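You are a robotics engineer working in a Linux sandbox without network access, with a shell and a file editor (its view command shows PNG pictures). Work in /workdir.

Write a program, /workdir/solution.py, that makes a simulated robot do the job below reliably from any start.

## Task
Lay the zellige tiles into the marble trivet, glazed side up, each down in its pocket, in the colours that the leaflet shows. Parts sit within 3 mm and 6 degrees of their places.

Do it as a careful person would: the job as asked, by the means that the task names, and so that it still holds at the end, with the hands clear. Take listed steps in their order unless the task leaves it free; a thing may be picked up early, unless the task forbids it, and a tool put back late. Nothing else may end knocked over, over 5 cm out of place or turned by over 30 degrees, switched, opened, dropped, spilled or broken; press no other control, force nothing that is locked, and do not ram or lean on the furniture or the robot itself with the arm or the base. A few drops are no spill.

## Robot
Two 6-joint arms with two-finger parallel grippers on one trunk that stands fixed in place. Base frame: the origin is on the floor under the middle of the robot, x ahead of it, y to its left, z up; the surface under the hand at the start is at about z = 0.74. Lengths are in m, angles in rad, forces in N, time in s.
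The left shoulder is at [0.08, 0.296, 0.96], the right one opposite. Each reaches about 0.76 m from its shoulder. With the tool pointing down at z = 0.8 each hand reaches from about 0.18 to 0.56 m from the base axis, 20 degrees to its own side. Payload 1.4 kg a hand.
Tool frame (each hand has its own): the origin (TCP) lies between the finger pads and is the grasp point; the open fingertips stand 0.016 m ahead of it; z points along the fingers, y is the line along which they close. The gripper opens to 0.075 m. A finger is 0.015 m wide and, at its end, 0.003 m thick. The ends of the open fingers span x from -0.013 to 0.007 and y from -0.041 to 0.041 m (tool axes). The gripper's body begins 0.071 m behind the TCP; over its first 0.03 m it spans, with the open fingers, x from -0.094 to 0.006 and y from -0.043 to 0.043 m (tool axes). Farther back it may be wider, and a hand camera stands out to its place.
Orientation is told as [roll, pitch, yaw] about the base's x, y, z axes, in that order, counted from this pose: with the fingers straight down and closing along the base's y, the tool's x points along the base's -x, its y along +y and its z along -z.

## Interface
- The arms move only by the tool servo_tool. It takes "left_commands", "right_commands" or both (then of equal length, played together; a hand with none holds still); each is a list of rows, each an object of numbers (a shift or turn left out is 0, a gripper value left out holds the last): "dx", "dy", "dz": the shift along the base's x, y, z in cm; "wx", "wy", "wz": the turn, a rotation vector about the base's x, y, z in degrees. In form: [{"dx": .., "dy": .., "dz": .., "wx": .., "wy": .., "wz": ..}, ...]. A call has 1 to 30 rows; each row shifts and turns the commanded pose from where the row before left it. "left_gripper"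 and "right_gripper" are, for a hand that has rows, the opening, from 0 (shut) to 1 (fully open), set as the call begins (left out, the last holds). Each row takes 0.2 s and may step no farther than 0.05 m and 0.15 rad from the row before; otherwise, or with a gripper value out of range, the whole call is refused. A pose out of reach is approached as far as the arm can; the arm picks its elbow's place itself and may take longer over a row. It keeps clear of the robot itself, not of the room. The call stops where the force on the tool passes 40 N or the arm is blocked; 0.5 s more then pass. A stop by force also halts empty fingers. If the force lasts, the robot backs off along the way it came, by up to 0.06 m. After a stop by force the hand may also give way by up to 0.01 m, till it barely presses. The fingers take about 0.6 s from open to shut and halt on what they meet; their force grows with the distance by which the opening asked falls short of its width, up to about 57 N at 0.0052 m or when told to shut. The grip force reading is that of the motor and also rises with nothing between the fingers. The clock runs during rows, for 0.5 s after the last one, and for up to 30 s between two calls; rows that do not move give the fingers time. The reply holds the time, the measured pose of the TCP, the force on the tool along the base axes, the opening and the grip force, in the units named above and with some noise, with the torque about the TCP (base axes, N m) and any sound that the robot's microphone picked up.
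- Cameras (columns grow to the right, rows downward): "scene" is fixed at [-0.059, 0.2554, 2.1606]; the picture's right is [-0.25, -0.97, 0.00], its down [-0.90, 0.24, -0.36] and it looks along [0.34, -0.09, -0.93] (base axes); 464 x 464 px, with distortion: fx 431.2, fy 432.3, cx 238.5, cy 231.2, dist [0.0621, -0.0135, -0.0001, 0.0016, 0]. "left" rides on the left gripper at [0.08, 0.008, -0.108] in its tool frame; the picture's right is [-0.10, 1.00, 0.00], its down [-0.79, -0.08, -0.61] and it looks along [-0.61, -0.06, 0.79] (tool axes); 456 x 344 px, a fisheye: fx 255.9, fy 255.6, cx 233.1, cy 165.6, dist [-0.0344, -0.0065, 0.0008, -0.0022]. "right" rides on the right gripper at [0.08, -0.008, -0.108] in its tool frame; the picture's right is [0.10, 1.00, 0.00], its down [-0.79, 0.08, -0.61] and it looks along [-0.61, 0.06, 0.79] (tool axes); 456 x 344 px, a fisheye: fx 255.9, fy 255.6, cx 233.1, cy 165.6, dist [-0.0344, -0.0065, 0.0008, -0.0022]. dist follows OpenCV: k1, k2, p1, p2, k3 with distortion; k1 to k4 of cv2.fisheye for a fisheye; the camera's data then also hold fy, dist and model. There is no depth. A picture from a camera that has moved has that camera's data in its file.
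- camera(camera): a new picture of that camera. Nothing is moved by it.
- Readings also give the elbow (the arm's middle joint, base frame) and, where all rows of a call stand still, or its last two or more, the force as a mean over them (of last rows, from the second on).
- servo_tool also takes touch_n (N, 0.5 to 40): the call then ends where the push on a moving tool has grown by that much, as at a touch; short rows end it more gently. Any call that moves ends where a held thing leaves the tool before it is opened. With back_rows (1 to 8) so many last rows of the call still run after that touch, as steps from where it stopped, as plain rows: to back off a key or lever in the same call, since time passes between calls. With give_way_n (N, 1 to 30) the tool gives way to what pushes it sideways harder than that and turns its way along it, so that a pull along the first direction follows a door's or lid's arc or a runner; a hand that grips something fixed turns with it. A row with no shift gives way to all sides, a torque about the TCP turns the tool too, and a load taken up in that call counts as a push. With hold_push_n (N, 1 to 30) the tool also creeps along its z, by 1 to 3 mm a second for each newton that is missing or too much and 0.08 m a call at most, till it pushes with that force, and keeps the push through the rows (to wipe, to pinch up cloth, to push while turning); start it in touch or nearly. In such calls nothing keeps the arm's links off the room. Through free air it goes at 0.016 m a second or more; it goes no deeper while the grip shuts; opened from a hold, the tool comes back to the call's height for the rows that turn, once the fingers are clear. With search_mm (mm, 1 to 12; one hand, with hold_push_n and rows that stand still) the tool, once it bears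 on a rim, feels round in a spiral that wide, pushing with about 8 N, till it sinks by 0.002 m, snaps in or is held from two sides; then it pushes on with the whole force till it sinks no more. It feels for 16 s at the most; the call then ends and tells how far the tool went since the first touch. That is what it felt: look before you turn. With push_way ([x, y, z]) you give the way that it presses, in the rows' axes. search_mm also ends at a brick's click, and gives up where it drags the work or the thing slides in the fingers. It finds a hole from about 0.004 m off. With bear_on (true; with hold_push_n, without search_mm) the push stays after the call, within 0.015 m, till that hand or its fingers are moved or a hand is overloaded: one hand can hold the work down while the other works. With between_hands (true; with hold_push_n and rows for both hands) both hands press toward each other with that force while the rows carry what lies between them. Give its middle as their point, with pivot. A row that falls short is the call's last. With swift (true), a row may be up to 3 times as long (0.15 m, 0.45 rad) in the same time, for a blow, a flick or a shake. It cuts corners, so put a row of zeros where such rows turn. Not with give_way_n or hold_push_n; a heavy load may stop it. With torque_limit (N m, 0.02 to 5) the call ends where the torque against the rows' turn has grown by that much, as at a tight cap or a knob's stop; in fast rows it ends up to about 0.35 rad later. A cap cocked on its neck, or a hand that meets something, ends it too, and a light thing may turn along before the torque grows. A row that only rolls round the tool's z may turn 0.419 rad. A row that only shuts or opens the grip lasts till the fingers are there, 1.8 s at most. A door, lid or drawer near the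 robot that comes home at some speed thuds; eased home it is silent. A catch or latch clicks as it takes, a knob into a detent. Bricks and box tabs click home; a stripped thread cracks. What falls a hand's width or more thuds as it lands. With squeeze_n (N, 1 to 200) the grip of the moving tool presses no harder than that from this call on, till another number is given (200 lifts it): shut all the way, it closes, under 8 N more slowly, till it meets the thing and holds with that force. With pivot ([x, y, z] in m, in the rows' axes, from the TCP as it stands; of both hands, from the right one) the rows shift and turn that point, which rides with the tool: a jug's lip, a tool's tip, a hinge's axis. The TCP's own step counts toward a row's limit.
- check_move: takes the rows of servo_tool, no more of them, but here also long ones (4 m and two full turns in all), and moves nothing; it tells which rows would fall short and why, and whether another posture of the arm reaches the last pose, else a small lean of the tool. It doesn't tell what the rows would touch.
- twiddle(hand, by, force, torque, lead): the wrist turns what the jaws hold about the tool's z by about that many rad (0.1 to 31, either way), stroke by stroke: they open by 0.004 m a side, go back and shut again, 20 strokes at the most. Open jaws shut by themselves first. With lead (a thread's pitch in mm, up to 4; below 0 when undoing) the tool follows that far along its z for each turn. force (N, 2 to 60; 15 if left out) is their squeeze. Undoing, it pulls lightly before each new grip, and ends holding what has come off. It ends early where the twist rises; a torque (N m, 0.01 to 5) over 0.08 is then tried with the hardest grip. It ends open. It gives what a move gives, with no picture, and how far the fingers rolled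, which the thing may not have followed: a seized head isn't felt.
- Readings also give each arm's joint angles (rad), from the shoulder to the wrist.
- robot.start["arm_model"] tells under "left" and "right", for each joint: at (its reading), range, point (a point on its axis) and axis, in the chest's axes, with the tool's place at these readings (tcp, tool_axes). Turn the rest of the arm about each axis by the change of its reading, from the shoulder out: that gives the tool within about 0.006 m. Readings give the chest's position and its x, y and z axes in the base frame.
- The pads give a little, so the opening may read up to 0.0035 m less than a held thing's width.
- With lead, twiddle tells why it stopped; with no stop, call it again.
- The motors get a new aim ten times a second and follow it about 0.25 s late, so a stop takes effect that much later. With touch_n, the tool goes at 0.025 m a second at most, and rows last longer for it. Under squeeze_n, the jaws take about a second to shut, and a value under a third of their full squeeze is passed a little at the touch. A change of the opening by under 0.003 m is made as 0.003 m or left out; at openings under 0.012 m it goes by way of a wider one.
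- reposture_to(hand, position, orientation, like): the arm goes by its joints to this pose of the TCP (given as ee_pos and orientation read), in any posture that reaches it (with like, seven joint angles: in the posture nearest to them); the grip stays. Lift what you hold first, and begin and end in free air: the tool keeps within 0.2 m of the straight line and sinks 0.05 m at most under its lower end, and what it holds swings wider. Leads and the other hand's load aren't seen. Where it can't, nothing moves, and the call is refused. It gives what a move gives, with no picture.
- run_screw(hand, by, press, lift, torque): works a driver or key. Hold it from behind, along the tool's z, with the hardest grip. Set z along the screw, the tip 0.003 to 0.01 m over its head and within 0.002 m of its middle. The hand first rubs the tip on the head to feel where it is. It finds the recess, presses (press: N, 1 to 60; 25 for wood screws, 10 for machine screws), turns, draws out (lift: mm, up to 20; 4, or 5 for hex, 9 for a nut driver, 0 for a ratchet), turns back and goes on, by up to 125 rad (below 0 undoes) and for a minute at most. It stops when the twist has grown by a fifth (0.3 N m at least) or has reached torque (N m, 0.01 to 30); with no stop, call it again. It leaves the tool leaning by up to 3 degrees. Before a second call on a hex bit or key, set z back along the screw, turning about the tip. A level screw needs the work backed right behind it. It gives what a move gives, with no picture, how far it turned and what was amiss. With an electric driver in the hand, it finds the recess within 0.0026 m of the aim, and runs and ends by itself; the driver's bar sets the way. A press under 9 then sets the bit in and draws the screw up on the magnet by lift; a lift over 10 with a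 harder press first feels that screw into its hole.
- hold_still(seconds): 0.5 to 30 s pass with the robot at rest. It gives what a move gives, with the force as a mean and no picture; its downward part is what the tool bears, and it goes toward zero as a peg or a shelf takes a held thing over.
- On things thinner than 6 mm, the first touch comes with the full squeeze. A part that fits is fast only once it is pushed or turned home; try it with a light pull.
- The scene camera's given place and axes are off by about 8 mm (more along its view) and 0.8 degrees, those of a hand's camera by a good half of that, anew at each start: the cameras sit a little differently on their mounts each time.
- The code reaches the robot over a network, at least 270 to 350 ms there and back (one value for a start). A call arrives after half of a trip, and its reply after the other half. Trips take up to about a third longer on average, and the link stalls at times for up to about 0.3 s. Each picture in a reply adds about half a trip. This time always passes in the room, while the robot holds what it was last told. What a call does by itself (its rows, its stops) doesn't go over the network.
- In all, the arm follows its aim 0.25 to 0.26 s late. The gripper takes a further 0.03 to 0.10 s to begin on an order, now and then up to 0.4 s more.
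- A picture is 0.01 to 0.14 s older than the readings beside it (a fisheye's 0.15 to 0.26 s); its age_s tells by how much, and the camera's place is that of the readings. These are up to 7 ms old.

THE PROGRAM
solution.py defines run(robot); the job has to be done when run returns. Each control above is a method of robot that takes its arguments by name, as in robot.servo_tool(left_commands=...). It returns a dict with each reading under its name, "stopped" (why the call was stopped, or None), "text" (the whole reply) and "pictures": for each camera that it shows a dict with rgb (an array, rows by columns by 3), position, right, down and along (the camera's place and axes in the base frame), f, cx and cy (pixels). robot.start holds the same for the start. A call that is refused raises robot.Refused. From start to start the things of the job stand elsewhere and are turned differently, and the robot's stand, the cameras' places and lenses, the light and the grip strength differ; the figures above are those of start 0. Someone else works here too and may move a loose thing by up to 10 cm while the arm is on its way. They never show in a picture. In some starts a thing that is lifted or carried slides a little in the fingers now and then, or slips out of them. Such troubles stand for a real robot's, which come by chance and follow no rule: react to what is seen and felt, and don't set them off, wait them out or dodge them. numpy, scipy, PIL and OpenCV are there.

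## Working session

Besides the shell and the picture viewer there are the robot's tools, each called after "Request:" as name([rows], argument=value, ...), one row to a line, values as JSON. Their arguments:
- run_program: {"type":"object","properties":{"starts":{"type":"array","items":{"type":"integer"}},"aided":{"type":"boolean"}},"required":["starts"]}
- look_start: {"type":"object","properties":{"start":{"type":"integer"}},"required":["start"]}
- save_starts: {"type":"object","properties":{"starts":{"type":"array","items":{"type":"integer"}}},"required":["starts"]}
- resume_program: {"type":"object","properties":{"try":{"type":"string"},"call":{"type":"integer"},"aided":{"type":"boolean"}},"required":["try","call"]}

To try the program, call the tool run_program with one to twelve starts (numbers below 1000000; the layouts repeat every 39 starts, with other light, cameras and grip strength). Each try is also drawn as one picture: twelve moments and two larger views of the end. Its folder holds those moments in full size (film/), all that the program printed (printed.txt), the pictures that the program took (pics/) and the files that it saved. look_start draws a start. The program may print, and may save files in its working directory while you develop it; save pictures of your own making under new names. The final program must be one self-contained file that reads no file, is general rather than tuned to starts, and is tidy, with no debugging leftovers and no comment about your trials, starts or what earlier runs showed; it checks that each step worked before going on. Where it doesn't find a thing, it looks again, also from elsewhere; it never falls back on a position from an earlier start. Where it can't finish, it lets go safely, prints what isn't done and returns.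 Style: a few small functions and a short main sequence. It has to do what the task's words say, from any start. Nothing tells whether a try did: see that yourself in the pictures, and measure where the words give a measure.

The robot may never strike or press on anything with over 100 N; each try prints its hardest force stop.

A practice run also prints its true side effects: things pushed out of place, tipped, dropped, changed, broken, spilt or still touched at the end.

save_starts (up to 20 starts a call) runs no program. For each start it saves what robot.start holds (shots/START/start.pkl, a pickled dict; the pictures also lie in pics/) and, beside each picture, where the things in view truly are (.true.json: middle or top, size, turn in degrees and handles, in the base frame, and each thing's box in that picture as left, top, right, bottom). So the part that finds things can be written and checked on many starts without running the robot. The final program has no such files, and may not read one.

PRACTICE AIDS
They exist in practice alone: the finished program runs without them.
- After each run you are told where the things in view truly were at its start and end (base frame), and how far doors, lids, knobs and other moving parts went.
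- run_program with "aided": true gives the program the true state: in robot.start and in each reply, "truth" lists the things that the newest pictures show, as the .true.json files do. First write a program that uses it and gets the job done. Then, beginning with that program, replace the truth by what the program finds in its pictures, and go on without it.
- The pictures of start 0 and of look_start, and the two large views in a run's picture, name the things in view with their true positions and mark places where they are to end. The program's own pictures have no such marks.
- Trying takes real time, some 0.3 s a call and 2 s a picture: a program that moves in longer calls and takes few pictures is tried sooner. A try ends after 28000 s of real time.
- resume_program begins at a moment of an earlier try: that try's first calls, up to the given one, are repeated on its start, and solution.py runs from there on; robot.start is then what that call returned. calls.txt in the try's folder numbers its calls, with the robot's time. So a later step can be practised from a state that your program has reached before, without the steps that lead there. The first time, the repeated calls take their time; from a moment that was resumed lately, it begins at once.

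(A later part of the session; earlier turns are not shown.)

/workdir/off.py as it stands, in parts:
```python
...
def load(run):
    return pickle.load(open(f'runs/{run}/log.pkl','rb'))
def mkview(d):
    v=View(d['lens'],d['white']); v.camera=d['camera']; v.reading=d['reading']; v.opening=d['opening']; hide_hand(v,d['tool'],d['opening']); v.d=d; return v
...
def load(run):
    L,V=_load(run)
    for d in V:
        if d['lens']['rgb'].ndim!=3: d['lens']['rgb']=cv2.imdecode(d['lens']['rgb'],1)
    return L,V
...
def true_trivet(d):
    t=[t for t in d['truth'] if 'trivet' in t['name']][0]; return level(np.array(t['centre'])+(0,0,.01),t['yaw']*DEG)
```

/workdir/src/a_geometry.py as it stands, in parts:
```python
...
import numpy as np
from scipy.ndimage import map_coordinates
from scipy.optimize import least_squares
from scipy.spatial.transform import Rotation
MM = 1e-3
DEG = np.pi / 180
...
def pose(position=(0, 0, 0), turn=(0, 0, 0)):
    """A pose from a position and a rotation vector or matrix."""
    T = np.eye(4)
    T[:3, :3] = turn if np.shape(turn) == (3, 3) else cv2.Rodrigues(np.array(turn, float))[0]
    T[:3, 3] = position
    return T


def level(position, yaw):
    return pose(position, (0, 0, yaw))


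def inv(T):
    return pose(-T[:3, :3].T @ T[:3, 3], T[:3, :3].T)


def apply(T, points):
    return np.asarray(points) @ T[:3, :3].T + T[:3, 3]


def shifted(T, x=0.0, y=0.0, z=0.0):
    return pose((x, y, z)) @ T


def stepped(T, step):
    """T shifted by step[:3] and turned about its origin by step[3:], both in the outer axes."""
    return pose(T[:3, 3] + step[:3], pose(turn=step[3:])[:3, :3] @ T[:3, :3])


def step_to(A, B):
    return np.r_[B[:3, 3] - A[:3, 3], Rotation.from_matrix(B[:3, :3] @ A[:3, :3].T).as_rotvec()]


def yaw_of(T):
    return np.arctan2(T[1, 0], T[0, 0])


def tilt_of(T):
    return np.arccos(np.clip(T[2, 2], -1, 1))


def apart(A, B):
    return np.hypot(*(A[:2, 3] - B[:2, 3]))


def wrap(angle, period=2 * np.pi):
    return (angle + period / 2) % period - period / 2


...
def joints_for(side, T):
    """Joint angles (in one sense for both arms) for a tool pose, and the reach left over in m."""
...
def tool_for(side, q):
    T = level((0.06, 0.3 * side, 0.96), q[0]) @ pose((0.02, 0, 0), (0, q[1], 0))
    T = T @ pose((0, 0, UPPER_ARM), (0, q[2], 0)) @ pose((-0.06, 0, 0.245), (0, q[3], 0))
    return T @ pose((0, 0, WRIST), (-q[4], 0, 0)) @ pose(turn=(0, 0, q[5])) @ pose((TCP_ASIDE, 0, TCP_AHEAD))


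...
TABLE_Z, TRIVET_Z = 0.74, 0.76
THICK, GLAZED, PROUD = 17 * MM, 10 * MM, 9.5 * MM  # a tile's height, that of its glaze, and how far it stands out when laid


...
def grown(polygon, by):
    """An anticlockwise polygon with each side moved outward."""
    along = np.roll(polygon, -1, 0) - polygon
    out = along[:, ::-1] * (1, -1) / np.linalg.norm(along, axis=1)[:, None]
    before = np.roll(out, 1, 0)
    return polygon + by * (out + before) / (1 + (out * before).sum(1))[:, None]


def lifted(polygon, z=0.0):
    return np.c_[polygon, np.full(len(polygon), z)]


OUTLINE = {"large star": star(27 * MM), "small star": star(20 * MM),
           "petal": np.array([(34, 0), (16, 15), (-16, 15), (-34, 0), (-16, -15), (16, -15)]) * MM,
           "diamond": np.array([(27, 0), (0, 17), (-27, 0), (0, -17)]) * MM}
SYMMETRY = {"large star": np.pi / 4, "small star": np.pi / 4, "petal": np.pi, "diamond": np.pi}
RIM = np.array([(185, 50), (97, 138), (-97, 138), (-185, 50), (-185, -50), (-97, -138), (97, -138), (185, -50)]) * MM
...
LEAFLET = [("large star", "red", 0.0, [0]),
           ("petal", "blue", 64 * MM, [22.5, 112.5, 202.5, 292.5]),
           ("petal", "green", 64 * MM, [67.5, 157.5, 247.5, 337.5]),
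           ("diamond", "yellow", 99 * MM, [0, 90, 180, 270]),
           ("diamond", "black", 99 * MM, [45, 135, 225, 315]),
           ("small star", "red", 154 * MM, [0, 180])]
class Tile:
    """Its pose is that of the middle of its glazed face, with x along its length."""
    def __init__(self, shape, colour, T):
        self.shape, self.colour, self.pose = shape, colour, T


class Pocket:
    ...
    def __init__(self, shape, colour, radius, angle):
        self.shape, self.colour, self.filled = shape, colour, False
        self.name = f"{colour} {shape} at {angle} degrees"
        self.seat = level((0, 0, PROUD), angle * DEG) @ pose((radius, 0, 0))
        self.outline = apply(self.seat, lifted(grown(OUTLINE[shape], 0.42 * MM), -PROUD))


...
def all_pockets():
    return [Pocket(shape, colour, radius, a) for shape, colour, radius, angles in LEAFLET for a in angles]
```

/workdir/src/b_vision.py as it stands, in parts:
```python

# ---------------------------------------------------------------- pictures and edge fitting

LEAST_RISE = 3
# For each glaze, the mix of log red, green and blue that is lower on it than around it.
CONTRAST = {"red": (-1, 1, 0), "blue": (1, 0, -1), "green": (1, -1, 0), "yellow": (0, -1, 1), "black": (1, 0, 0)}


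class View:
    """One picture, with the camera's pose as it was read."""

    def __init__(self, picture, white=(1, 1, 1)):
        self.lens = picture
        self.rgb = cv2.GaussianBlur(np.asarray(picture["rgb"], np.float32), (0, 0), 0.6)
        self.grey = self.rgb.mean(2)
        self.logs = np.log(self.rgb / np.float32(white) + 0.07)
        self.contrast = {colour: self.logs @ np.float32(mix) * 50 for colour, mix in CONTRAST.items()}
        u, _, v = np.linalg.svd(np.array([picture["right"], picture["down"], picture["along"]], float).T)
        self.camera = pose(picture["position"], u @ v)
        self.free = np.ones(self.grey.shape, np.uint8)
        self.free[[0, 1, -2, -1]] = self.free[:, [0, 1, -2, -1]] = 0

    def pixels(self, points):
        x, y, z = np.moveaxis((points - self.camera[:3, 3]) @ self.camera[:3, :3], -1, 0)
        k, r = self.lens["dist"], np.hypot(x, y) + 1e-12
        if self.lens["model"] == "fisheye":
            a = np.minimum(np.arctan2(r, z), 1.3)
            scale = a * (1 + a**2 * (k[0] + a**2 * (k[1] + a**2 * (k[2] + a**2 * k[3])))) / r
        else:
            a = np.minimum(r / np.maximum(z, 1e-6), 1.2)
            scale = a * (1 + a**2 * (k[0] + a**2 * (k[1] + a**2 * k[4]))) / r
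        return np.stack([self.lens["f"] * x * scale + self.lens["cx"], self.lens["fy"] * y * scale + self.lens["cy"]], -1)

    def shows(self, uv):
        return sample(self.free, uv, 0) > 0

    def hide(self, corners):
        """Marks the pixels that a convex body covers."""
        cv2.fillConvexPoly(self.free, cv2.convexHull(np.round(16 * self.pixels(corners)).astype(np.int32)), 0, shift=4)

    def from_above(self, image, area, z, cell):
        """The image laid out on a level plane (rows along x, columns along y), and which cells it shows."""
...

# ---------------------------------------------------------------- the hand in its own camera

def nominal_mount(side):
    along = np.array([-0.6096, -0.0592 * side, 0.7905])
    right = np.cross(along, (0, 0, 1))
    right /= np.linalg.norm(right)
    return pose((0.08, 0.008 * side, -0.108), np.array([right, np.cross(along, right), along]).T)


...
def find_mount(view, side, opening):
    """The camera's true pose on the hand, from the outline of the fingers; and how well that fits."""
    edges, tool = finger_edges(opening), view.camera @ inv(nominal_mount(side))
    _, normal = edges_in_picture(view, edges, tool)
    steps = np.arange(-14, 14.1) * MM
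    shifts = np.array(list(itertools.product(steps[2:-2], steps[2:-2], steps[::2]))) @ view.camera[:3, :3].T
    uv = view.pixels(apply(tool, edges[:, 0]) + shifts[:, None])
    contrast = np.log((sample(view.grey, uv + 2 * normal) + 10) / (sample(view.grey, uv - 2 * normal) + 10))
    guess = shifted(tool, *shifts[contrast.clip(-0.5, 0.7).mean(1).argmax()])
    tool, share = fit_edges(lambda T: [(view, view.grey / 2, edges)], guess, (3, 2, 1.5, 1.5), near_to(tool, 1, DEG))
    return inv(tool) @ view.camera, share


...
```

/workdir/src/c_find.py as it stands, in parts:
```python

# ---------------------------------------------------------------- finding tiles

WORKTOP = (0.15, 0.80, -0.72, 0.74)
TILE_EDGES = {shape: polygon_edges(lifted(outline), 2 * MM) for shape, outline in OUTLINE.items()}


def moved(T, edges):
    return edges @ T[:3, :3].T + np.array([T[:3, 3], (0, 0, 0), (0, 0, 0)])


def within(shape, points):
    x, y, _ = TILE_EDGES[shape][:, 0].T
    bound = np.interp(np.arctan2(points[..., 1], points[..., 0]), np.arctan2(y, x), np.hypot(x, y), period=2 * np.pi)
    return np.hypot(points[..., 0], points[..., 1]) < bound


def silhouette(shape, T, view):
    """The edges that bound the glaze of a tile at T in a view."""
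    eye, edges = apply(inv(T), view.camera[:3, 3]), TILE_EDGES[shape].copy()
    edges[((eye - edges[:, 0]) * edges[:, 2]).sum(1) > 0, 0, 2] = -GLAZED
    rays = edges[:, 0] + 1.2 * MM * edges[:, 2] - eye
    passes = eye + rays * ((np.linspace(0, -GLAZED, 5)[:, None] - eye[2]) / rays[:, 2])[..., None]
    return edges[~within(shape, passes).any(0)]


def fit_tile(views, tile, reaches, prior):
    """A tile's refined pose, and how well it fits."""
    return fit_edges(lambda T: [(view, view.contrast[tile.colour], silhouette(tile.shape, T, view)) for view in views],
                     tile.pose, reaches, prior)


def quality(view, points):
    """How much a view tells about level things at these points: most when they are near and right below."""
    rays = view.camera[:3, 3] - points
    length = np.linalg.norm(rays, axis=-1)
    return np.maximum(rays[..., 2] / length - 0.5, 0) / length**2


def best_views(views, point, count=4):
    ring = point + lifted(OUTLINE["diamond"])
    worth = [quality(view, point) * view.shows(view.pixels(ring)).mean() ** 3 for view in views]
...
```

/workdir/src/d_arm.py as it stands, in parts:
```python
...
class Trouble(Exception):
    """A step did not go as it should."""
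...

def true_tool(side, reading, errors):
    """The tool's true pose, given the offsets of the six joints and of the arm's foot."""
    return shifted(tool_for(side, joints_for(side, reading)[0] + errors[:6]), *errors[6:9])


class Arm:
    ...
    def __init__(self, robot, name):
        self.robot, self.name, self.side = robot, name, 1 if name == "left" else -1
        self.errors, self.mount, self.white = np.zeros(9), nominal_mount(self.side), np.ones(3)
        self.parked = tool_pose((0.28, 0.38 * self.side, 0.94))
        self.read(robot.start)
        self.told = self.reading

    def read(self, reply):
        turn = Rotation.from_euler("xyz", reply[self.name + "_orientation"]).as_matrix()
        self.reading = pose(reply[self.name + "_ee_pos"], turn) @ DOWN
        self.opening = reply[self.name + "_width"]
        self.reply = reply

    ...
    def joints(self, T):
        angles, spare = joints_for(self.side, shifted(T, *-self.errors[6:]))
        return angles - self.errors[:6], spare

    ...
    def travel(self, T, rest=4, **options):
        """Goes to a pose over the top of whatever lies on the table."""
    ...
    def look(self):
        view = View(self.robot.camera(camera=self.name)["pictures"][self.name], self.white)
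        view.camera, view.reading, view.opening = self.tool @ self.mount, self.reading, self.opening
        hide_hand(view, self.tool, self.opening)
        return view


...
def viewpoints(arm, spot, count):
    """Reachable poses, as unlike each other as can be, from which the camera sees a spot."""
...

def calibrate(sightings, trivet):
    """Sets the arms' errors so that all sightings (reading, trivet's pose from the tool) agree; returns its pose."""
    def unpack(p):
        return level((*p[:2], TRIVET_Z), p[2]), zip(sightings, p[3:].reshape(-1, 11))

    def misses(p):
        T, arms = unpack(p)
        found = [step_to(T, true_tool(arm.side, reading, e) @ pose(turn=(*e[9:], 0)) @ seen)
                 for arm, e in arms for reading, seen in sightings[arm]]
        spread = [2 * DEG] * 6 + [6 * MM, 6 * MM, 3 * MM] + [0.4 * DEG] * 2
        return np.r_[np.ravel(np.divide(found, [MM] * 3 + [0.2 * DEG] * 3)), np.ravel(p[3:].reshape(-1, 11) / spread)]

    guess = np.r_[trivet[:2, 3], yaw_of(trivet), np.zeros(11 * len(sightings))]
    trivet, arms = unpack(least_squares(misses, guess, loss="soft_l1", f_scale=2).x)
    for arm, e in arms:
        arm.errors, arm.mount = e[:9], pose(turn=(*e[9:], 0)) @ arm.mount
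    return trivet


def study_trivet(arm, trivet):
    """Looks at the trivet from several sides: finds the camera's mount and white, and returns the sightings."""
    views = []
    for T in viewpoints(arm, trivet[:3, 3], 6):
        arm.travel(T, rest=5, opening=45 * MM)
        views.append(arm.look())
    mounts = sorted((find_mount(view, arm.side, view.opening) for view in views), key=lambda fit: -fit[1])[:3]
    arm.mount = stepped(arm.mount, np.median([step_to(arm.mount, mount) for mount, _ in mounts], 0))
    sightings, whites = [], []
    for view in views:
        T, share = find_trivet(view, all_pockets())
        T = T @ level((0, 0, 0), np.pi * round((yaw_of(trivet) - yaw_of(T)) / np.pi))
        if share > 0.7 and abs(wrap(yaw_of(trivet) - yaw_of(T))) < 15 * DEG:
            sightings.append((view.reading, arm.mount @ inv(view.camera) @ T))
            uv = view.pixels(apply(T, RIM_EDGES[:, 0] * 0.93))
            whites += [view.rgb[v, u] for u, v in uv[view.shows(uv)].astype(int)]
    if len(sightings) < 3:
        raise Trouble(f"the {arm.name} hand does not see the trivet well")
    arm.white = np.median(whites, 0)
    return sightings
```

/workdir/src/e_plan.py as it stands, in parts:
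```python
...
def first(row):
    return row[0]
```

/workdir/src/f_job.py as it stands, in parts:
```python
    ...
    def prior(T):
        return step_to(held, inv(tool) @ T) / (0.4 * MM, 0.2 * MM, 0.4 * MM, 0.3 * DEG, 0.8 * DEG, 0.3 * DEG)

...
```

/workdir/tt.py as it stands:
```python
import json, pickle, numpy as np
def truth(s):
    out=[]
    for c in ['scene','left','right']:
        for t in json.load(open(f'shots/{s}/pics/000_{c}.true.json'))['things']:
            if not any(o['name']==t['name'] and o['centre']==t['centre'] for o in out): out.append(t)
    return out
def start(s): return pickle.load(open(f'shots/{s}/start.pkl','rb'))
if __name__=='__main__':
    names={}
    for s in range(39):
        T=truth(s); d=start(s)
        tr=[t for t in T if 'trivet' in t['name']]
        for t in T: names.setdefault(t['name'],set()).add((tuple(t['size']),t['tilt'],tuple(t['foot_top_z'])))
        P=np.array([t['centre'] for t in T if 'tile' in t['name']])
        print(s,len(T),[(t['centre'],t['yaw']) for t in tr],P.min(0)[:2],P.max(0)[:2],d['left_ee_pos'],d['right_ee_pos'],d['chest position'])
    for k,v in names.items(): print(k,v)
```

View /workdir/v/a.png

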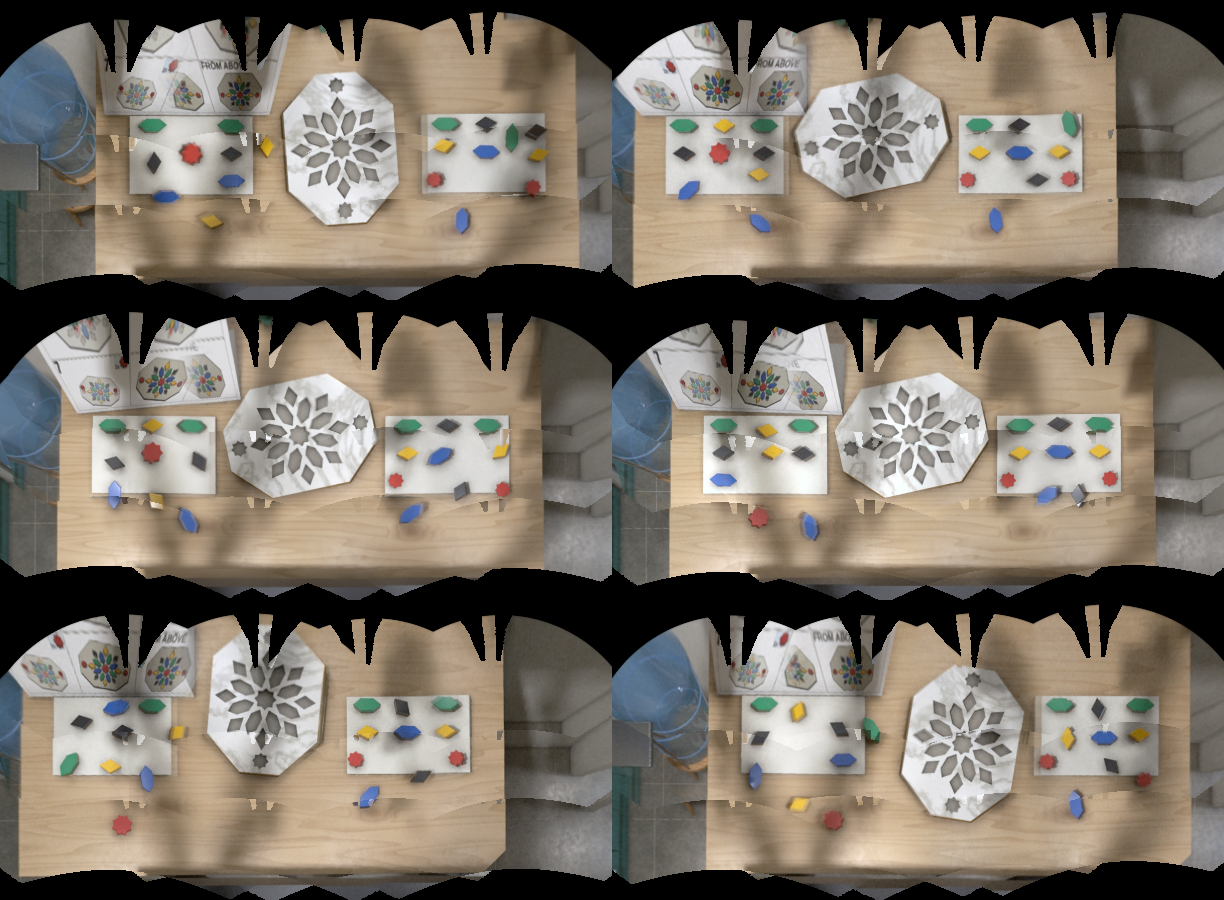

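```bash
cd /workdir && mkdir -p old && cp -r src old/src_v1 && python3 - <<'E'
import re
a=open('src/a_geometry.py').read()
a=a.replace("from scipy.ndimage import map_coordinates\n","")
a=a.replace('''THICK, GLAZED, PROUD = 17 * MM, 10 * MM, 9.5 * MM  # a tile's height, that of its glaze, and how far it stands out when laid
''','''THICK, PROUD = 17 * MM, 9.5 * MM  # a tile's height, and how far it stands out when it is laid
FLANK, TAPER = 9.3 * MM, 2 * MM  # the height of its glazed side, and how far the clay foot below that draws in
''')
a=a.replace('''        self.shape, self.colour, self.pose = shape, colour, T
''','''        self.shape, self.colour, self.pose = shape, colour, T
        self.kind, self.studied = (shape, colour), False
''')
a=a.replace('''        self.shape, self.colour, self.filled = shape, colour, False
''','''        self.shape, self.colour, self.kind, self.filled = shape, colour, (shape, colour), False
''')
open('src/a_geometry.py','w').write(a)
b=open('src/b_vision.py').read()
hand=b[b.index('# ---------------------------------------------------------------- the hand in its own camera'):]
hand=hand.replace("fit_edges(lambda T: [(view, view.grey / 2, edges)], guess, (3, 2, 1.5, 1.5), near_to(tool, 1, DEG))",
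 "fit_edges(lambda T, reach: [match_edges(view, edges, T, reach)], guess, (3, 2, 1.5, 1.5), near_to(tool, 1, DEG))")
hand=hand.replace("    tool, share = fit_edges(lambda T, reach: [match_edges(view, edges, T, reach)], guess, (3, 2, 1.5, 1.5), near_to(tool, 1, DEG))",
 "    tool, share = fit_edges(lambda T, reach: [match_edges(view, edges, T, reach)], guess, (3, 2, 1.5, 1.5),\n                            near_to(tool, 1, DEG))")
new='''

# ---------------------------------------------------------------- pictures and edge fitting

class View:
    """One picture, with the pose of its camera."""

    def __init__(self, picture, white=(255, 255, 255)):
        self.lens = picture
        rgb = cv2.GaussianBlur(np.asarray(picture["rgb"], np.float32), (0, 0), 0.6)
        self.rgb, self.grey = rgb / np.float32(white), rgb.mean(2)
        u, _, v = np.linalg.svd(np.array([picture["right"], picture["down"], picture["along"]], float).T)
        self.camera = pose(picture["position"], u @ v)
        self.free = np.zeros(self.grey.shape, np.uint8)
        self.free[2:-2, 2:-2] = 1

    def pixels(self, points):
        x, y, z = np.moveaxis((points - self.camera[:3, 3]) @ self.camera[:3, :3], -1, 0)
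        k, r = self.lens["dist"], np.hypot(x, y) + 1e-12
        a = np.minimum(np.arctan2(r, z), 1.3)
        scale = a * (1 + a**2 * (k[0] + a**2 * (k[1] + a**2 * (k[2] + a**2 * k[3])))) / r
        return np.stack([self.lens["f"] * x * scale + self.lens["cx"], self.lens["fy"] * y * scale + self.lens["cy"]], -1)

    def shows(self, uv):
        return sample(self.free, uv, cv2.INTER_NEAREST) > 0

    def hide(self, corners):
        """Marks the pixels that a convex body covers."""
        cv2.fillConvexPoly(self.free, cv2.convexHull(np.round(16 * self.pixels(corners)).astype(np.int32)), 0, shift=4)

    def from_above(self, image, points):
        """The image laid out on a grid of points, and which of them it shows."""
        uv = self.pixels(points)
        return sample(image, uv), self.shows(uv)


def sample(image, uv, how=cv2.INTER_LINEAR):
    values = cv2.remap(image, np.float32(uv).reshape(-1, uv.shape[-2], 2), None, how)
    return values.reshape(uv.shape[:-1] + image.shape[2:])


def logs_of(rgb):
    return np.log(rgb + 0.07)


def edge_points(start, end, outward, spacing):
    """Rows of point, direction and outward direction along a straight edge."""
    start, end = np.asarray(start, float), np.asarray(end, float)
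    length = np.linalg.norm(end - start)
    return [(p, (end - start) / length, outward) for p in np.linspace(start, end, max(3, int(length / spacing) + 2))[1:-1]]


def polygon_edges(polygon, spacing):
    return np.array([row for a, b in zip(polygon, np.roll(polygon, -1, 0))
                     for row in edge_points(a, b, np.cross(b - a, (0, 0, 1)) / np.linalg.norm(b - a), spacing)])


def edges_in_picture(view, edges, T):
    """Pixels and outward normals of the edges of a thing at pose T."""
    uv, ahead, outside = (view.pixels(apply(T, edges[:, 0] + 1e-4 * d)) for d in (0, edges[:, 1], edges[:, 2]))
    normal = (ahead - uv)[:, ::-1] * (1, -1)
    normal *= (np.sign((normal * (outside - uv)).sum(1)) / np.linalg.norm(normal, axis=1))[:, None]
    return uv, normal


def across(uv, normal, reach):
    """Pixels in half steps along each normal, a little beyond reach to either side."""
    return uv[..., None, :] + normal[:, None] * np.arange(-reach - 1, reach + 1.01, 0.5)[:, None]


def peak(rise, reach):
    """Where each row of rises, taken across an edge, has its peak; and how high that is."""
    best = rise[:, 1:-1].argmax(1) + 1
    a, b, c = (rise[np.arange(len(rise)), best + k] for k in (-1, 0, 1))
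    offset = (best - 1) / 2 - reach + 0.25 * (a - c) / np.minimum(a - 2 * b + c, -1e-6)
    return offset.clip(-reach - 1, reach + 1), np.where((b >= a) & (b >= c), b, 0)


def match_edges(view, edges, T, reach):
    """Points at which the picture brightens outward within reach, with pixels and normals; and how many are in view."""
    uv, normal = edges_in_picture(view, edges, T)
    visible = view.shows(uv + 2 * normal) & view.shows(uv - 2 * normal)
    grey = sample(view.grey, across(uv, normal, reach))
    offset, rise = peak(grey[:, 2:] - grey[:, :-2], reach)
    found = visible & (rise > 3)
    return view, edges[found, 0], (uv + normal * offset[:, None])[found], normal[found], visible.sum()


def fit_edges(match, T, reaches, prior=lambda T: []):
    """Refines a pose on the edges that match(T, reach) finds; prior(T) gives further residuals.

    Returns the pose and the share of the edges in view that fit."""
    for reach in reaches:
        matches = match(T, reach)
        count = sum(len(points) for _, points, *_ in matches)
        if count < 10:
            return T, 0.0

        def misses(T):
            return np.concatenate([((view.pixels(apply(T, points)) - goal) * normal).sum(1)
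                                   for view, points, goal, normal, _ in matches] + [prior(T)])

        miss = misses(T)
        slopes = np.array([misses(stepped(T, d)) - miss for d in 1e-5 * np.eye(6)]).T / 1e-5
        step = np.zeros(6)
        for _ in range(4):
            weight = 1 / (1 + ((miss + slopes @ step) / (0.25 * reach)) ** 2)
            weight[count:] = 1
            step = -np.linalg.solve(slopes.T * weight @ slopes + np.eye(6), slopes.T * weight @ miss)
        T = stepped(T, step)
    return T, np.sum(1 / (1 + (misses(T)[:count] / (0.55 * reach)) ** 4)) / sum(shown for *_, shown in matches)


def near_to(T, shift, turn):
    """A prior that keeps a pose near T: so much shift or turn (base axes) counts as one pixel."""
    scale = np.r_[np.broadcast_to(shift, 3), np.broadcast_to(turn, 3)]
    return lambda P: step_to(T, P) / scale


def upright(T, height):
    """A prior that keeps the tilt of T, and its height more or less."""
    return near_to(T, (5 * MM, 5 * MM, height), (0.05 * DEG, 0.05 * DEG, 10 * DEG))


'''
open('src/b_vision.py','w').write(new+hand)
open('src/c_find.py','w').write('''

# ---------------------------------------------------------------- finding tiles

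WORKTOP = (0.18, 0.78, -0.72, 0.74)
TILE_EDGES = {shape: polygon_edges(lifted(grown(outline, -0.4 * MM)), 2.5 * MM) for shape, outline in OUTLINE.items()}
# For each glaze, the mix of log red, green and blue that is lower on it than around it.
CONTRAST = {"red": (-1, 1, 0), "blue": (1, 0, -1), "green": (1, -1, 0), "yellow": (0, -1, 1), "black": (1, 0, 0)}


def match_tile(view, tile, T, reach, foot=True):
    """As match_edges. A side that faces the camera shows three lines (top, end of the flank, foot), found together."""
    edges = TILE_EDGES[tile.shape]
    uv, normal = edges_in_picture(view, edges, T)
    flank = edges[:, 0] - (0, 0, FLANK)
    rings = np.array([edges[:, 0], flank, edges[:, 0] - TAPER * edges[:, 2] - (0, 0, THICK) if foot else flank])
    lines = uv + normal * np.maximum.accumulate(((view.pixels(apply(T, rings)) - uv) * normal).sum(2))[..., None]
    along = 1.5 * normal[:, None, ::-1] * (1, -1)
    rgb = sum(sample(view.rgb, across(lines, normal, reach) + k * along) for k in (-1, 0, 1)) / 3
    contrast = logs_of(rgb) @ CONTRAST[tile.colour]
    rise = np.linalg.norm(rgb[:, :, 2:] - rgb[:, :, :-2], axis=3) + (contrast[..., 2:] - contrast[..., :-2]) / 2
    offset, height = peak(np.sqrt(rise.clip(0)).mean(0), reach)
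    lines += normal * offset[:, None]
    inside, *outside = logs_of(sample(view.rgb, lines + normal * np.array([-2, 2, 2])[:, None, None])) @ CONTRAST[tile.colour]
    visible = view.shows(uv - 2 * normal) & view.shows(lines[2] + normal * (2 - offset[:, None]))
    found = visible & (height > 0.15) & (np.max(outside, 0) > inside + 0.1)
    return view, edges[found, 0], lines[0, found], normal[found], visible.sum()


def fit_tile(views, tile, T, reaches, prior, foot=True):
    """A tile's pose near T, and how well it fits."""
    return fit_edges(lambda T, reach: [match_tile(view, tile, T, reach, foot) for view in views], T, reaches, prior)


def best_fit(fits):
    return max(fits, key=lambda fit: fit[1])


def tilted_fit(view, tile):
    """The pose of a tile, which may lean on something, from one slanting view; and how well it fits."""
    guess = level(tile.pose[:3, 3], yaw_of(tile.pose))
    flat, share = fit_tile([view], tile, guess, (12, 8, 5, 3, 2), upright(guess, 3 * MM))
    fits = [(flat, share + 0.06)]
    for tilt, way in itertools.product((13 * DEG, 28 * DEG), np.arange(0, 360, 60) * DEG):
        guess = stepped(flat, np.array([0, 0, 0, tilt * np.cos(way), tilt * np.sin(way), 0]))
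        guess, _ = fit_tile([view], tile, guess, (8, 5), near_to(guess, 3 * MM, (DEG, DEG, 10 * DEG)))
        fits.append(fit_tile([view], tile, guess, (4, 3, 2), near_to(guess, 3 * MM, 10 * DEG)))
    return best_fit(fit for fit in fits if fit[0] is flat or 5 * DEG < tilt_of(fit[0]) < 45 * DEG)


def quality(view, points):
    """How much a view tells about level things at these points: most when they are near and right below."""
    rays = view.camera[:3, 3] - points
    length = np.linalg.norm(rays, axis=-1)
    return np.maximum(rays[..., 2] / length - 0.5, 0) / length**2


def best_views(views, point, count=3):
    ring = point + lifted(OUTLINE["large star"])
    worth = [quality(view, point) * view.shows(view.pixels(ring)).mean() ** 3 for view in views]
    return [views[k] for k in np.argsort(worth)[::-1][:count] if worth[k] >= 0.1 * max(worth)]


def worktop_grid(cell):
    x, y = np.meshgrid(np.arange(*WORKTOP[:2], cell), np.arange(*WORKTOP[2:], cell), indexing="ij")
    return np.stack([x, y, np.full_like(x, TRIVET_Z)], -1)


def glaze_spots(views, cell=2 * MM):
    """For each colour, the places that look like that glaze, the likeliest first."""
    grid, total, maps = worktop_grid(cell), 1e-3, dict.fromkeys(CONTRAST, 0)
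    for view in views:
        logs, shown = view.from_above(logs_of(view.rgb), grid)
        r, g, b = np.moveaxis(logs, -1, 0)
        around = cv2.morphologyEx(np.where(shown, r, -3), cv2.MORPH_CLOSE, np.ones((25, 25)))
        margins = {"red": np.minimum(r - g - 0.5, b - g + 0.45), "blue": np.minimum(b - r - 0.25, b - g),
                   "green": np.minimum(g - r - 0.22, g - b), "yellow": np.minimum(g - b - 0.55, g - r + 0.5),
                   "black": np.minimum(around - r - 0.55, 0.3 - np.ptp(logs, axis=2))}
        weight = shown * quality(view, grid)
        total = total + weight
        for colour, margin in margins.items():
            maps[colour] = maps[colour] + weight * np.clip(0.5 + margin / 0.2, 0, 1)
    spots = {}
    for colour, summed in maps.items():
        seen = cv2.GaussianBlur(summed / total, (0, 0), 8 * MM / cell)
        peaks = (seen > 0.2) & (seen == cv2.dilate(seen, np.ones((17, 17))))
        spots[colour] = grid[peaks][np.argsort(-seen[peaks])]
    return spots


def identify(views, colour, spot):
    """The tile of that colour that fits best at a spot if it lies level, and how well it does."""
    fits = []
    for shape in [shape for shape, glaze, _, _ in LEAFLET if glaze == colour]:
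        for yaw in np.arange(0, SYMMETRY[shape] - 0.01, 22.5 * DEG):
            tile = Tile(shape, colour, level(spot, yaw))
            tile.pose, share = fit_tile(views, tile, tile.pose, (8, 5, 3), upright(tile.pose, 0.5 * MM))
            fits.append((tile, share))
    tile = best_fit(fits)[0]
    tile.pose, share = fit_tile(views, tile, tile.pose, (4, 3), upright(tile.pose, MM))
    return tile, share


# ---------------------------------------------------------------- finding the trivet

POCKET_EDGES = [polygon_edges(pocket.outline, 4 * MM) for pocket in all_pockets()]
RIM_EDGES = polygon_edges(lifted(RIM), 8 * MM) * np.array([1, 1, -1])[:, None]


def fit_trivet(views, T, pockets, reaches, prior=lambda T: []):
    """The trivet's pose from its rim, its empty pockets and the tiles that lie in it."""
    rims = np.concatenate([RIM_EDGES] + [edges for edges, pocket in zip(POCKET_EDGES, pockets) if not pocket.filled])

    def laid(view, pocket, T, reach):
        _, points, goal, normal, shown = match_tile(view, pocket, T @ pocket.seat, reach, foot=False)
        return view, apply(pocket.seat, points[::2]), goal[::2], normal[::2], shown / 2

    def match(T, reach):
        return [match_edges(view, rims, T, reach) for view in views] + [
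            laid(view, pocket, T, reach) for view in views for pocket in pockets if pocket.filled]

    return fit_edges(match, T, reaches, prior)


def trivet_guesses(view, cell=2.5 * MM):
    """Poses at which the pattern of pockets, darker than the marble, matches the picture best."""
    grid = worktop_grid(cell)
    grey, shown = view.from_above(np.log(view.grey + 10), grid)
    shown = shown.astype(np.float32)
    mean = cv2.GaussianBlur(grey * shown, (0, 0), 6) / (cv2.GaussianBlur(shown, (0, 0), 6) + 1e-6)
    dark, half, found = np.clip(mean - grey, -0.2, 0.2) * shown, 72, []
    for yaw in np.arange(0, 45, 3) * DEG:
        pattern = np.zeros((2 * half + 1, 2 * half + 1), np.float32)
        for pocket in all_pockets()[:17]:
            corners = apply(level((0, 0, 0), yaw), pocket.outline)[:, 1::-1] / cell + half
            cv2.fillPoly(pattern, [np.round(16 * corners).astype(np.int32)], 1, shift=4)
        score = cv2.filter2D(dark, -1, pattern - cv2.GaussianBlur(pattern, (0, 0), 6), borderType=cv2.BORDER_CONSTANT)
        found.append((level(grid.reshape(-1, 3)[score.argmax()], yaw), score.max()))
    return [best_fit(found)[0] @ level((0, 0, 0), k * np.pi / 4) for k in range(4)]


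def find_trivet(view, pockets):
    """The trivet's pose and how well it fits, with no guess given."""
    return best_fit(fit_trivet([view], guess, pockets, (7, 5, 4, 3, 2, 1.5)) for guess in trivet_guesses(view))


def offset_in(view, pocket, trivet):
    """How far from its seat a pocket's tile shows in a view (of no matter how far away); infinite if it does not."""
    seat = trivet @ pocket.seat
    T, share = fit_tile([view], pocket, seat, (6, 4, 2.5, 2), upright(seat, 0.05 * MM), foot=False)
    return apart(T, seat) + 0.02 * abs(wrap(yaw_of(T) - yaw_of(seat))) if share > 0.5 else np.inf
''')
d=open('src/d_arm.py').read()
d=d.replace('''def true_tool(side, reading, errors):
    """The tool's true pose, given the offsets of the six joints and of the arm's foot."""
    return shifted(tool_for(side, joints_for(side, reading)[0] + errors[:6]), *errors[6:9])
''','''def footing(side, errors):
    """The shift and tilt of an arm's foot."""
    foot = np.array([0.06, 0.3 * side, 0.96])
    return pose(foot + errors[6:9], (*errors[9:11], 0)) @ pose(-foot)


def true_tool(side, reading, errors):
    """The tool's true pose, given the offsets of the six joints and of the arm's foot."""
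    return footing(side, errors) @ tool_for(side, joints_for(side, reading)[0] + errors[:6])
''')
d=d.replace("self.errors, self.mount, self.white = np.zeros(9), nominal_mount(self.side), np.ones(3)",
 "self.errors = np.r_[np.zeros(9), 0.2 * DEG * self.side, -0.85 * DEG]\n        self.mount, self.white = nominal_mount(self.side), np.full(3, 255.0)")
d=d.replace("joints_for(self.side, shifted(T, *-self.errors[6:]))","joints_for(self.side, inv(footing(self.side, self.errors)) @ T)")
i=d.index('def calibrate(')
d=d[:i]+'''def calibrate(sightings, trivet):
    """Sets the arms' errors so that all sightings (reading, trivet's pose from the tool) agree; returns its pose."""
    usual = np.array([np.r_[arm.errors, 0, 0] for arm in sightings])
    spread = np.array([2 * DEG] * 6 + [6 * MM, 6 * MM, 3 * MM] + [0.3 * DEG] * 2 + [0.4 * DEG] * 2)

    def unpack(p):
        return level((*p[:2], TRIVET_Z), p[2]), zip(sightings, usual + p[3:].reshape(usual.shape) * spread)

    def misses(p):
        T, arms = unpack(p)
        found = [step_to(T, true_tool(arm.side, reading, e) @ pose(turn=(*e[11:], 0)) @ seen)
                 for arm, e in arms for reading, seen in sightings[arm]]
        return np.r_[np.ravel(np.divide(found, [MM] * 3 + [0.15 * DEG] * 3)), p[3:]]

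    fit = least_squares(misses, np.r_[trivet[:2, 3], yaw_of(trivet), np.zeros(usual.size)], loss="soft_l1", f_scale=2)
    if np.percentile(abs(fit.fun), 95) > 4:
        raise Trouble("the views of the trivet do not agree")
    trivet, arms = unpack(fit.x)
    for arm, e in arms:
        arm.errors, arm.mount = e[:11], pose(turn=(*e[11:], 0)) @ arm.mount
    return trivet


def study_trivet(arm, trivet):
    """Looks at the trivet from several sides: finds the camera's mount and white, and returns the sightings."""
    views = []
    for T in viewpoints(arm, trivet[:3, 3], 6):
        arm.travel(T, rest=5, opening=45 * MM)
        views.append(arm.look())
    mounts = sorted((find_mount(view, arm.side, view.opening) for view in views), key=lambda fit: -fit[1])[:3]
    arm.mount = stepped(arm.mount, np.median([step_to(arm.mount, mount) for mount, _ in mounts], 0))
    sightings, whites = [], []
    for view in views:
        T, share = find_trivet(view, all_pockets())
        T = T @ level((0, 0, 0), np.pi * round((yaw_of(trivet) - yaw_of(T)) / np.pi))
        if share > 0.65 and abs(wrap(yaw_of(trivet) - yaw_of(T))) < 15 * DEG:
            sightings.append((view.reading, arm.mount @ inv(view.camera) @ T))
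            uv = view.pixels(apply(T, RIM_EDGES[:, 0] * 0.93))
            whites += list(sample(view.rgb, uv)[view.shows(uv)])
    if len(sightings) < 3:
        raise Trouble(f"the {arm.name} hand does not see the trivet well")
    arm.white = arm.white * np.median(whites, 0)
    return sightings
'''
open('src/d_arm.py','w').write(d)
E
cat > sv1.py <<'E'
from off import *
import time
from tt import truth
S=pickle.load(open('surv.pkl','rb'))
for run,ds in S.items():
    vs=[mkview(d) for d in ds]; t0=time.time(); sp=glaze_spots(vs); W=true_trivet(ds[0]); TR=[t for t in ds[-1]['truth'] if 'tile' in t['name']]
    print(run,'%.1fs'%(time.time()-t0)); 
    for c,spots in sp.items():
        out=[]
        for s in spots:
            on=cv2.pointPolygonTest(np.float32(RIM),apply(inv(W),s)[:2].tolist(),False)>0
            tile,sh=identify(best_views(vs,s),c,s); e=min(TR,key=lambda t:np.hypot(*(np.array(t['centre'][:2])-tile.pose[:2,3])))
            d=np.hypot(*(np.array(e['centre'][:2])-tile.pose[:2,3]))*1e3
            if on: out.append(f"T{sh*100:.0f}:{tile.pose[2,3]*1e3-750:.0f}")
            elif d<15: out.append(f"{sh*100:.0f}:d{d:.0f}z{(tile.pose[2,3]-e['centre'][2]-.0085)*1e3:.0f}a{wrap(yaw_of(tile.pose)-e['yaw']*DEG,SYMMETRY[tile.shape])/DEG:.0f}"+(f"t{e['tilt']}" if e['tilt'] else ''))
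            else: out.append(f"[{tile.shape[0]}{sh*100:.0f} {tile.pose[0,3]:.2f},{tile.pose[1,3]:.2f},{tile.pose[2,3]*1e3-750:.0f}]")
        if run in list(S)[:4] or c=='black': print('  ',c,' '.join(out))
    print('   %.1fs'%(time.time()-t0))
E
python3 sv1.py
```

```text
016_start28 0.4s
   red 85:d2z-0a0 [s85 0.38,-0.56,8] [s69 0.40,-0.31,12] [l17 0.68,0.35,10] [s30 0.61,0.18,10]
   blue [p18 0.52,0.66,10] 72:d5z-3a-0 86:d1z-2a1 76:d4z-3a-3t36 99:d1z-0a-0 [p35 0.51,0.56,10] [p48 0.44,0.56,10] [p35 0.63,0.18,10] [p29 0.62,0.30,11]
   green 93:d1z-0a-0 69:d3z-2a-1 72:d7z-3a1 [p99 0.50,-0.50,11] [p35 0.35,0.75,11] [p88 0.80,-0.03,10] [p37 0.62,0.17,10] [p28 0.62,0.20,10]
   yellow 94:d3z1a1 90:d4z1a0 85:d3z-6a2 87:d6z-7a2 [d50 0.65,0.17,10]
   black 83:d1z-2a0 84:d1z0a-1 71:d9z-6a-2 T86:10 T61:10 [d72 0.52,-0.56,9] T70:10 T67:11 T76:10 T56:11 T76:11 T51:10 T86:11 T60:10 T88:10 T67:12 T48:10 T80:11 T50:10 T50:10 T53:9 [d72 0.79,-0.03,10] T52:10 T46:10 T45:11 T43:11 [d65 0.69,0.24,10] [d60 0.69,0.21,10] [d40 0.60,0.32,11] [d50 0.31,0.57,10] [d56 0.59,0.17,10] 46:d12z-5a30
   4.3s
017_start0 0.4s
   red 97:d2z-3a0 [s78 0.40,-0.11,13] [s67 0.40,-0.37,12] [s36 0.68,0.64,10] [s36 0.62,0.51,10]
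   blue 84:d2z-2a0 96:d1z-6a-2 100:d4z-0a1 96:d1z-1a0 [p35 0.55,0.75,10] [p32 0.49,0.75,10] [p37 0.64,0.52,10] [p40 0.62,0.54,10] [p40 0.63,0.49,10] [p37 0.61,0.51,10] [p84 0.79,0.52,10]
   green 92:d2z-3a0 95:d3z-3a-0 76:d2z-1a0 [p79 0.54,-0.37,15] [p38 0.64,0.53,10] [p36 0.64,0.51,10] [p41 0.62,0.50,10] [p38 0.60,0.53,10]
   yellow 88:d3z-4a-1 99:d1z-2a0 84:d1z-2a-0 80:d4z-5a-0 [d40 0.65,0.51,10] [d49 0.77,0.55,10] [d47 0.61,0.49,10]
   black 87:d1z-1a1 100:d2z-4a-0 83:d2z-2a0 [d86 0.40,-0.29,9] [d47 0.39,0.75,10] [d31 0.26,0.75,10] [d30 0.21,0.75,10] T84:10 T63:9 T54:11 T57:10 T80:10 T51:10 T57:10 T53:10 T72:13 T60:12 T61:9 T79:10 T72:10 T52:10 T89:12 T83:10 T76:12 [d36 0.60,0.30,11] T56:12 [d60 0.64,0.50,10] T59:11 T56:10 T55:9 T55:11 [d44 0.53,-0.38,9] [d45 0.59,0.38,10] [d50 0.65,0.53,10] [d37 0.70,0.37,11] [d55 0.60,0.53,10]
   4.4s
017_start11 0.4s
   red 83:d1z-1a0 [s99 0.37,-0.48,11] [s75 0.40,-0.21,10] [l19 0.69,0.46,10] [s18 0.64,0.38,11]
   blue [p27 0.55,0.67,10] [p20 0.46,0.71,10] [p21 0.62,0.67,10] [p0 0.60,0.72,10] 92:d1z-1a2 70:d1z-3a1t15 84:d1z-1a1 99:d3z-1a-0 [p37 0.77,0.57,10] [p31 0.66,0.36,8] [p35 0.63,0.40,10]
   green [p78 0.53,-0.44,11] 90:d1z-2a-1 97:d3z-3a1 89:d1z0a-0 [p26 0.41,0.75,10] [p20 0.66,0.39,10] [p19 0.66,0.36,10] [p36 0.62,0.40,11]
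   yellow 83:d1z-2a0 91:d1z-5a1 100:d3z-4a0 46:d4z-0a-2t19
   black 93:d2z-1a1 99:d3z-4a-1 85:d2z-2a1 [d72 0.37,-0.37,12] T71:10 T78:9 T59:11 T58:9 T77:10 T80:8 T84:9 T55:11 T71:8 T63:8 T77:10 T54:12 T41:10 T78:9 T50:9 T58:11 T56:12 T43:11 T56:8 T52:8 T52:10 T52:9 T50:9 [d59 0.62,0.40,13] [d51 0.53,-0.45,12] [d30 0.67,0.38,11] 42:d7z-3a10 [d38 0.35,0.48,11] T52:10 [d47 0.62,0.25,12] 36:d5z-3a2 [d45 0.69,0.62,10]
   4.8s
017_start14 0.4s
   red 95:d3z-1a0 [s74 0.40,-0.21,10] [s99 0.40,-0.47,11] [s72 0.70,0.49,10] [s22 0.63,0.40,10]
   blue [p31 0.54,0.69,10] [p27 0.47,0.70,9] [p36 0.55,0.67,10] [p16 0.63,0.69,10] 97:d2z-3a1 78:d4z-4a1 99:d3z-2a-1 61:d3z-1a4t22 [p31 0.65,0.40,9] [p39 0.62,0.43,10] [p21 0.64,0.38,11] [p48 0.78,0.37,10]
   green [p75 0.53,-0.44,11] 74:d2z-2a0 78:d3z-2a-0 88:d3z-2a-1 [p29 0.43,0.76,10] [p32 0.64,0.42,10] [p18 0.65,0.38,10] [p23 0.61,0.42,11] [p17 0.62,0.38,10]
   yellow 84:d3z-4a1 84:d3z-4a1 82:d4z-4a1 69:d5z-4a-0 [d46 0.64,0.42,10] [d23 0.66,0.39,10]
   black 91:d3z-4a-1 73:d7z-3a1 85:d1z-4a-0 T56:11 T73:10 T82:8 T73:8 T79:8 T75:9 T63:9 T63:9 T73:10 T81:10 T54:11 T48:10 [d49 0.36,-0.39,9] T72:9 T38:9 T54:9 T57:9 T50:11 T55:9 T57:11 T56:8 T61:10 38:d15z-4a29 T54:9 [d38 0.37,-0.33,8] T56:10 T50:12 [d60 0.66,0.41,10] [d60 0.61,0.42,10] [d34 0.53,-0.43,12] [d39 0.59,0.20,10] [d42 0.71,0.66,10] [d51 0.59,0.28,10] [d26 0.65,0.38,10]
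   4.8s
017_start21 0.4s
   black 84:d4z-3a1 98:d2z-4a-1 75:d5z-4a-3 T60:11 [d78 0.41,-0.28,8] T73:11 T59:12 T98:10 [d40 0.41,0.75,10] T48:10 T93:10 [d45 0.48,0.75,11] T55:11 T86:9 T86:10 T55:11 T56:10 T61:10 T100:10 T59:10 [d52 0.37,0.76,10] [d34 0.17,-0.45,10] T83:9 T72:11 [d48 0.17,0.76,10] T49:10 [d33 0.22,0.74,10] [d35 0.28,0.76,10] [d63 0.70,0.50,10] [d30 0.58,-0.34,10] [d53 0.64,0.38,10] [d67 0.71,0.53,10] [d35 0.65,0.30,11] [d34 0.63,0.75,11] [d43 0.66,0.50,10] 38:d13z-4a89 [d56 0.65,0.53,10] [d73 0.76,0.37,10] 50:d11z-4a-33 39:d5z-4a-4 [d30 0.69,0.37,10]
   4.3s
017_start30 0.4s
   black 79:d6z-5a-1 [d100 0.43,-0.47,11] 95:d3z-4a-0 89:d5z-2a-1 T57:10 T71:11 T72:9 T61:10 T64:10 T57:7 T79:9 T76:11 T47:9 T79:10 T61:9 T47:10 T54:9 T51:9 T38:10 T62:9 T85:10 T61:10 T47:9 T54:13 T53:10 T46:10 T51:10 T55:9 [d34 0.34,0.57,10] [d43 0.65,0.32,10] [d58 0.76,0.23,10] [d48 0.64,0.17,10] [d43 0.58,-0.55,10] [d70 0.67,0.17,10] 37:d6z-3a-17
   4.4s
017_start31 0.5s
   black 89:d4z-5a1 67:d9z-6a-1 [d85 0.40,-0.48,10] 87:d2z-2a-1 T66:9 T79:9 T52:11 T60:9 T65:11 T50:10 T70:9 T82:9 T50:9 T72:10 T46:10 T49:12 T66:9 T54:9 T50:10 T52:10 T47:11 T82:8 T49:10 T49:12 [d57 0.31,0.56,10] [d58 0.18,0.74,10] [d64 0.25,0.74,10] [d62 0.32,0.75,10] T51:10 T50:10 [d40 0.64,0.28,9] [d82 0.78,0.40,10] [d55 0.54,-0.52,10] 44:d12z-4a-15 [d44 0.70,0.31,9] [d66 0.77,0.20,10]
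   5.1s
017_start37 0.5s
   black 92:d2z-4a-1 93:d2z-1a1 84:d2z-4a0 [d86 0.39,-0.38,11] T75:10 T59:11 T80:7 T75:9 T66:8 T60:8 T74:11 T80:8 T68:7 T63:9 T59:11 T53:10 T42:9 T76:10 T49:11 T55:11 T55:11 T52:13 T55:8 T60:12 T49:10 T52:12 [d58 0.67,0.50,10] T53:12 [d55 0.71,0.25,10] T51:9 [d51 0.66,0.40,11] [d38 0.72,0.36,10] [d33 0.75,0.60,10] [d35 0.71,0.28,8] [d33 0.52,-0.44,12] [d50 0.65,0.23,12] [d35 0.77,0.25,9] [d40 0.39,0.74,10] 42:d9z-4a15
   5.6s
017_start38 0.5s
   black 92:d2z-3a-0 [d81 0.41,-0.30,11] 65:d3z-2a0 [d39 0.40,0.75,10] 100:d3z-4a0 [d33 0.31,0.75,10] [d33 0.26,0.75,10] [d25 0.22,0.75,10] [d28 0.19,0.75,10] T51:12 T52:11 T91:12 T50:12 T59:10 T61:11 T88:10 T100:11 T75:12 T71:12 T86:10 T54:11 T51:10 T79:11 T64:12 T50:11 T54:11 T53:10 [d35 0.60,0.74,11] [d52 0.78,0.55,10] T49:12 [d35 0.62,0.29,9] T54:10 [d61 0.68,0.53,10] [d69 0.74,0.37,10] [d65 0.67,0.50,10] [d52 0.63,0.38,10] 53:d12z-4a20 [d50 0.64,0.53,10] [d54 0.63,0.50,10] [d45 0.54,-0.35,11]
   4.7s
```

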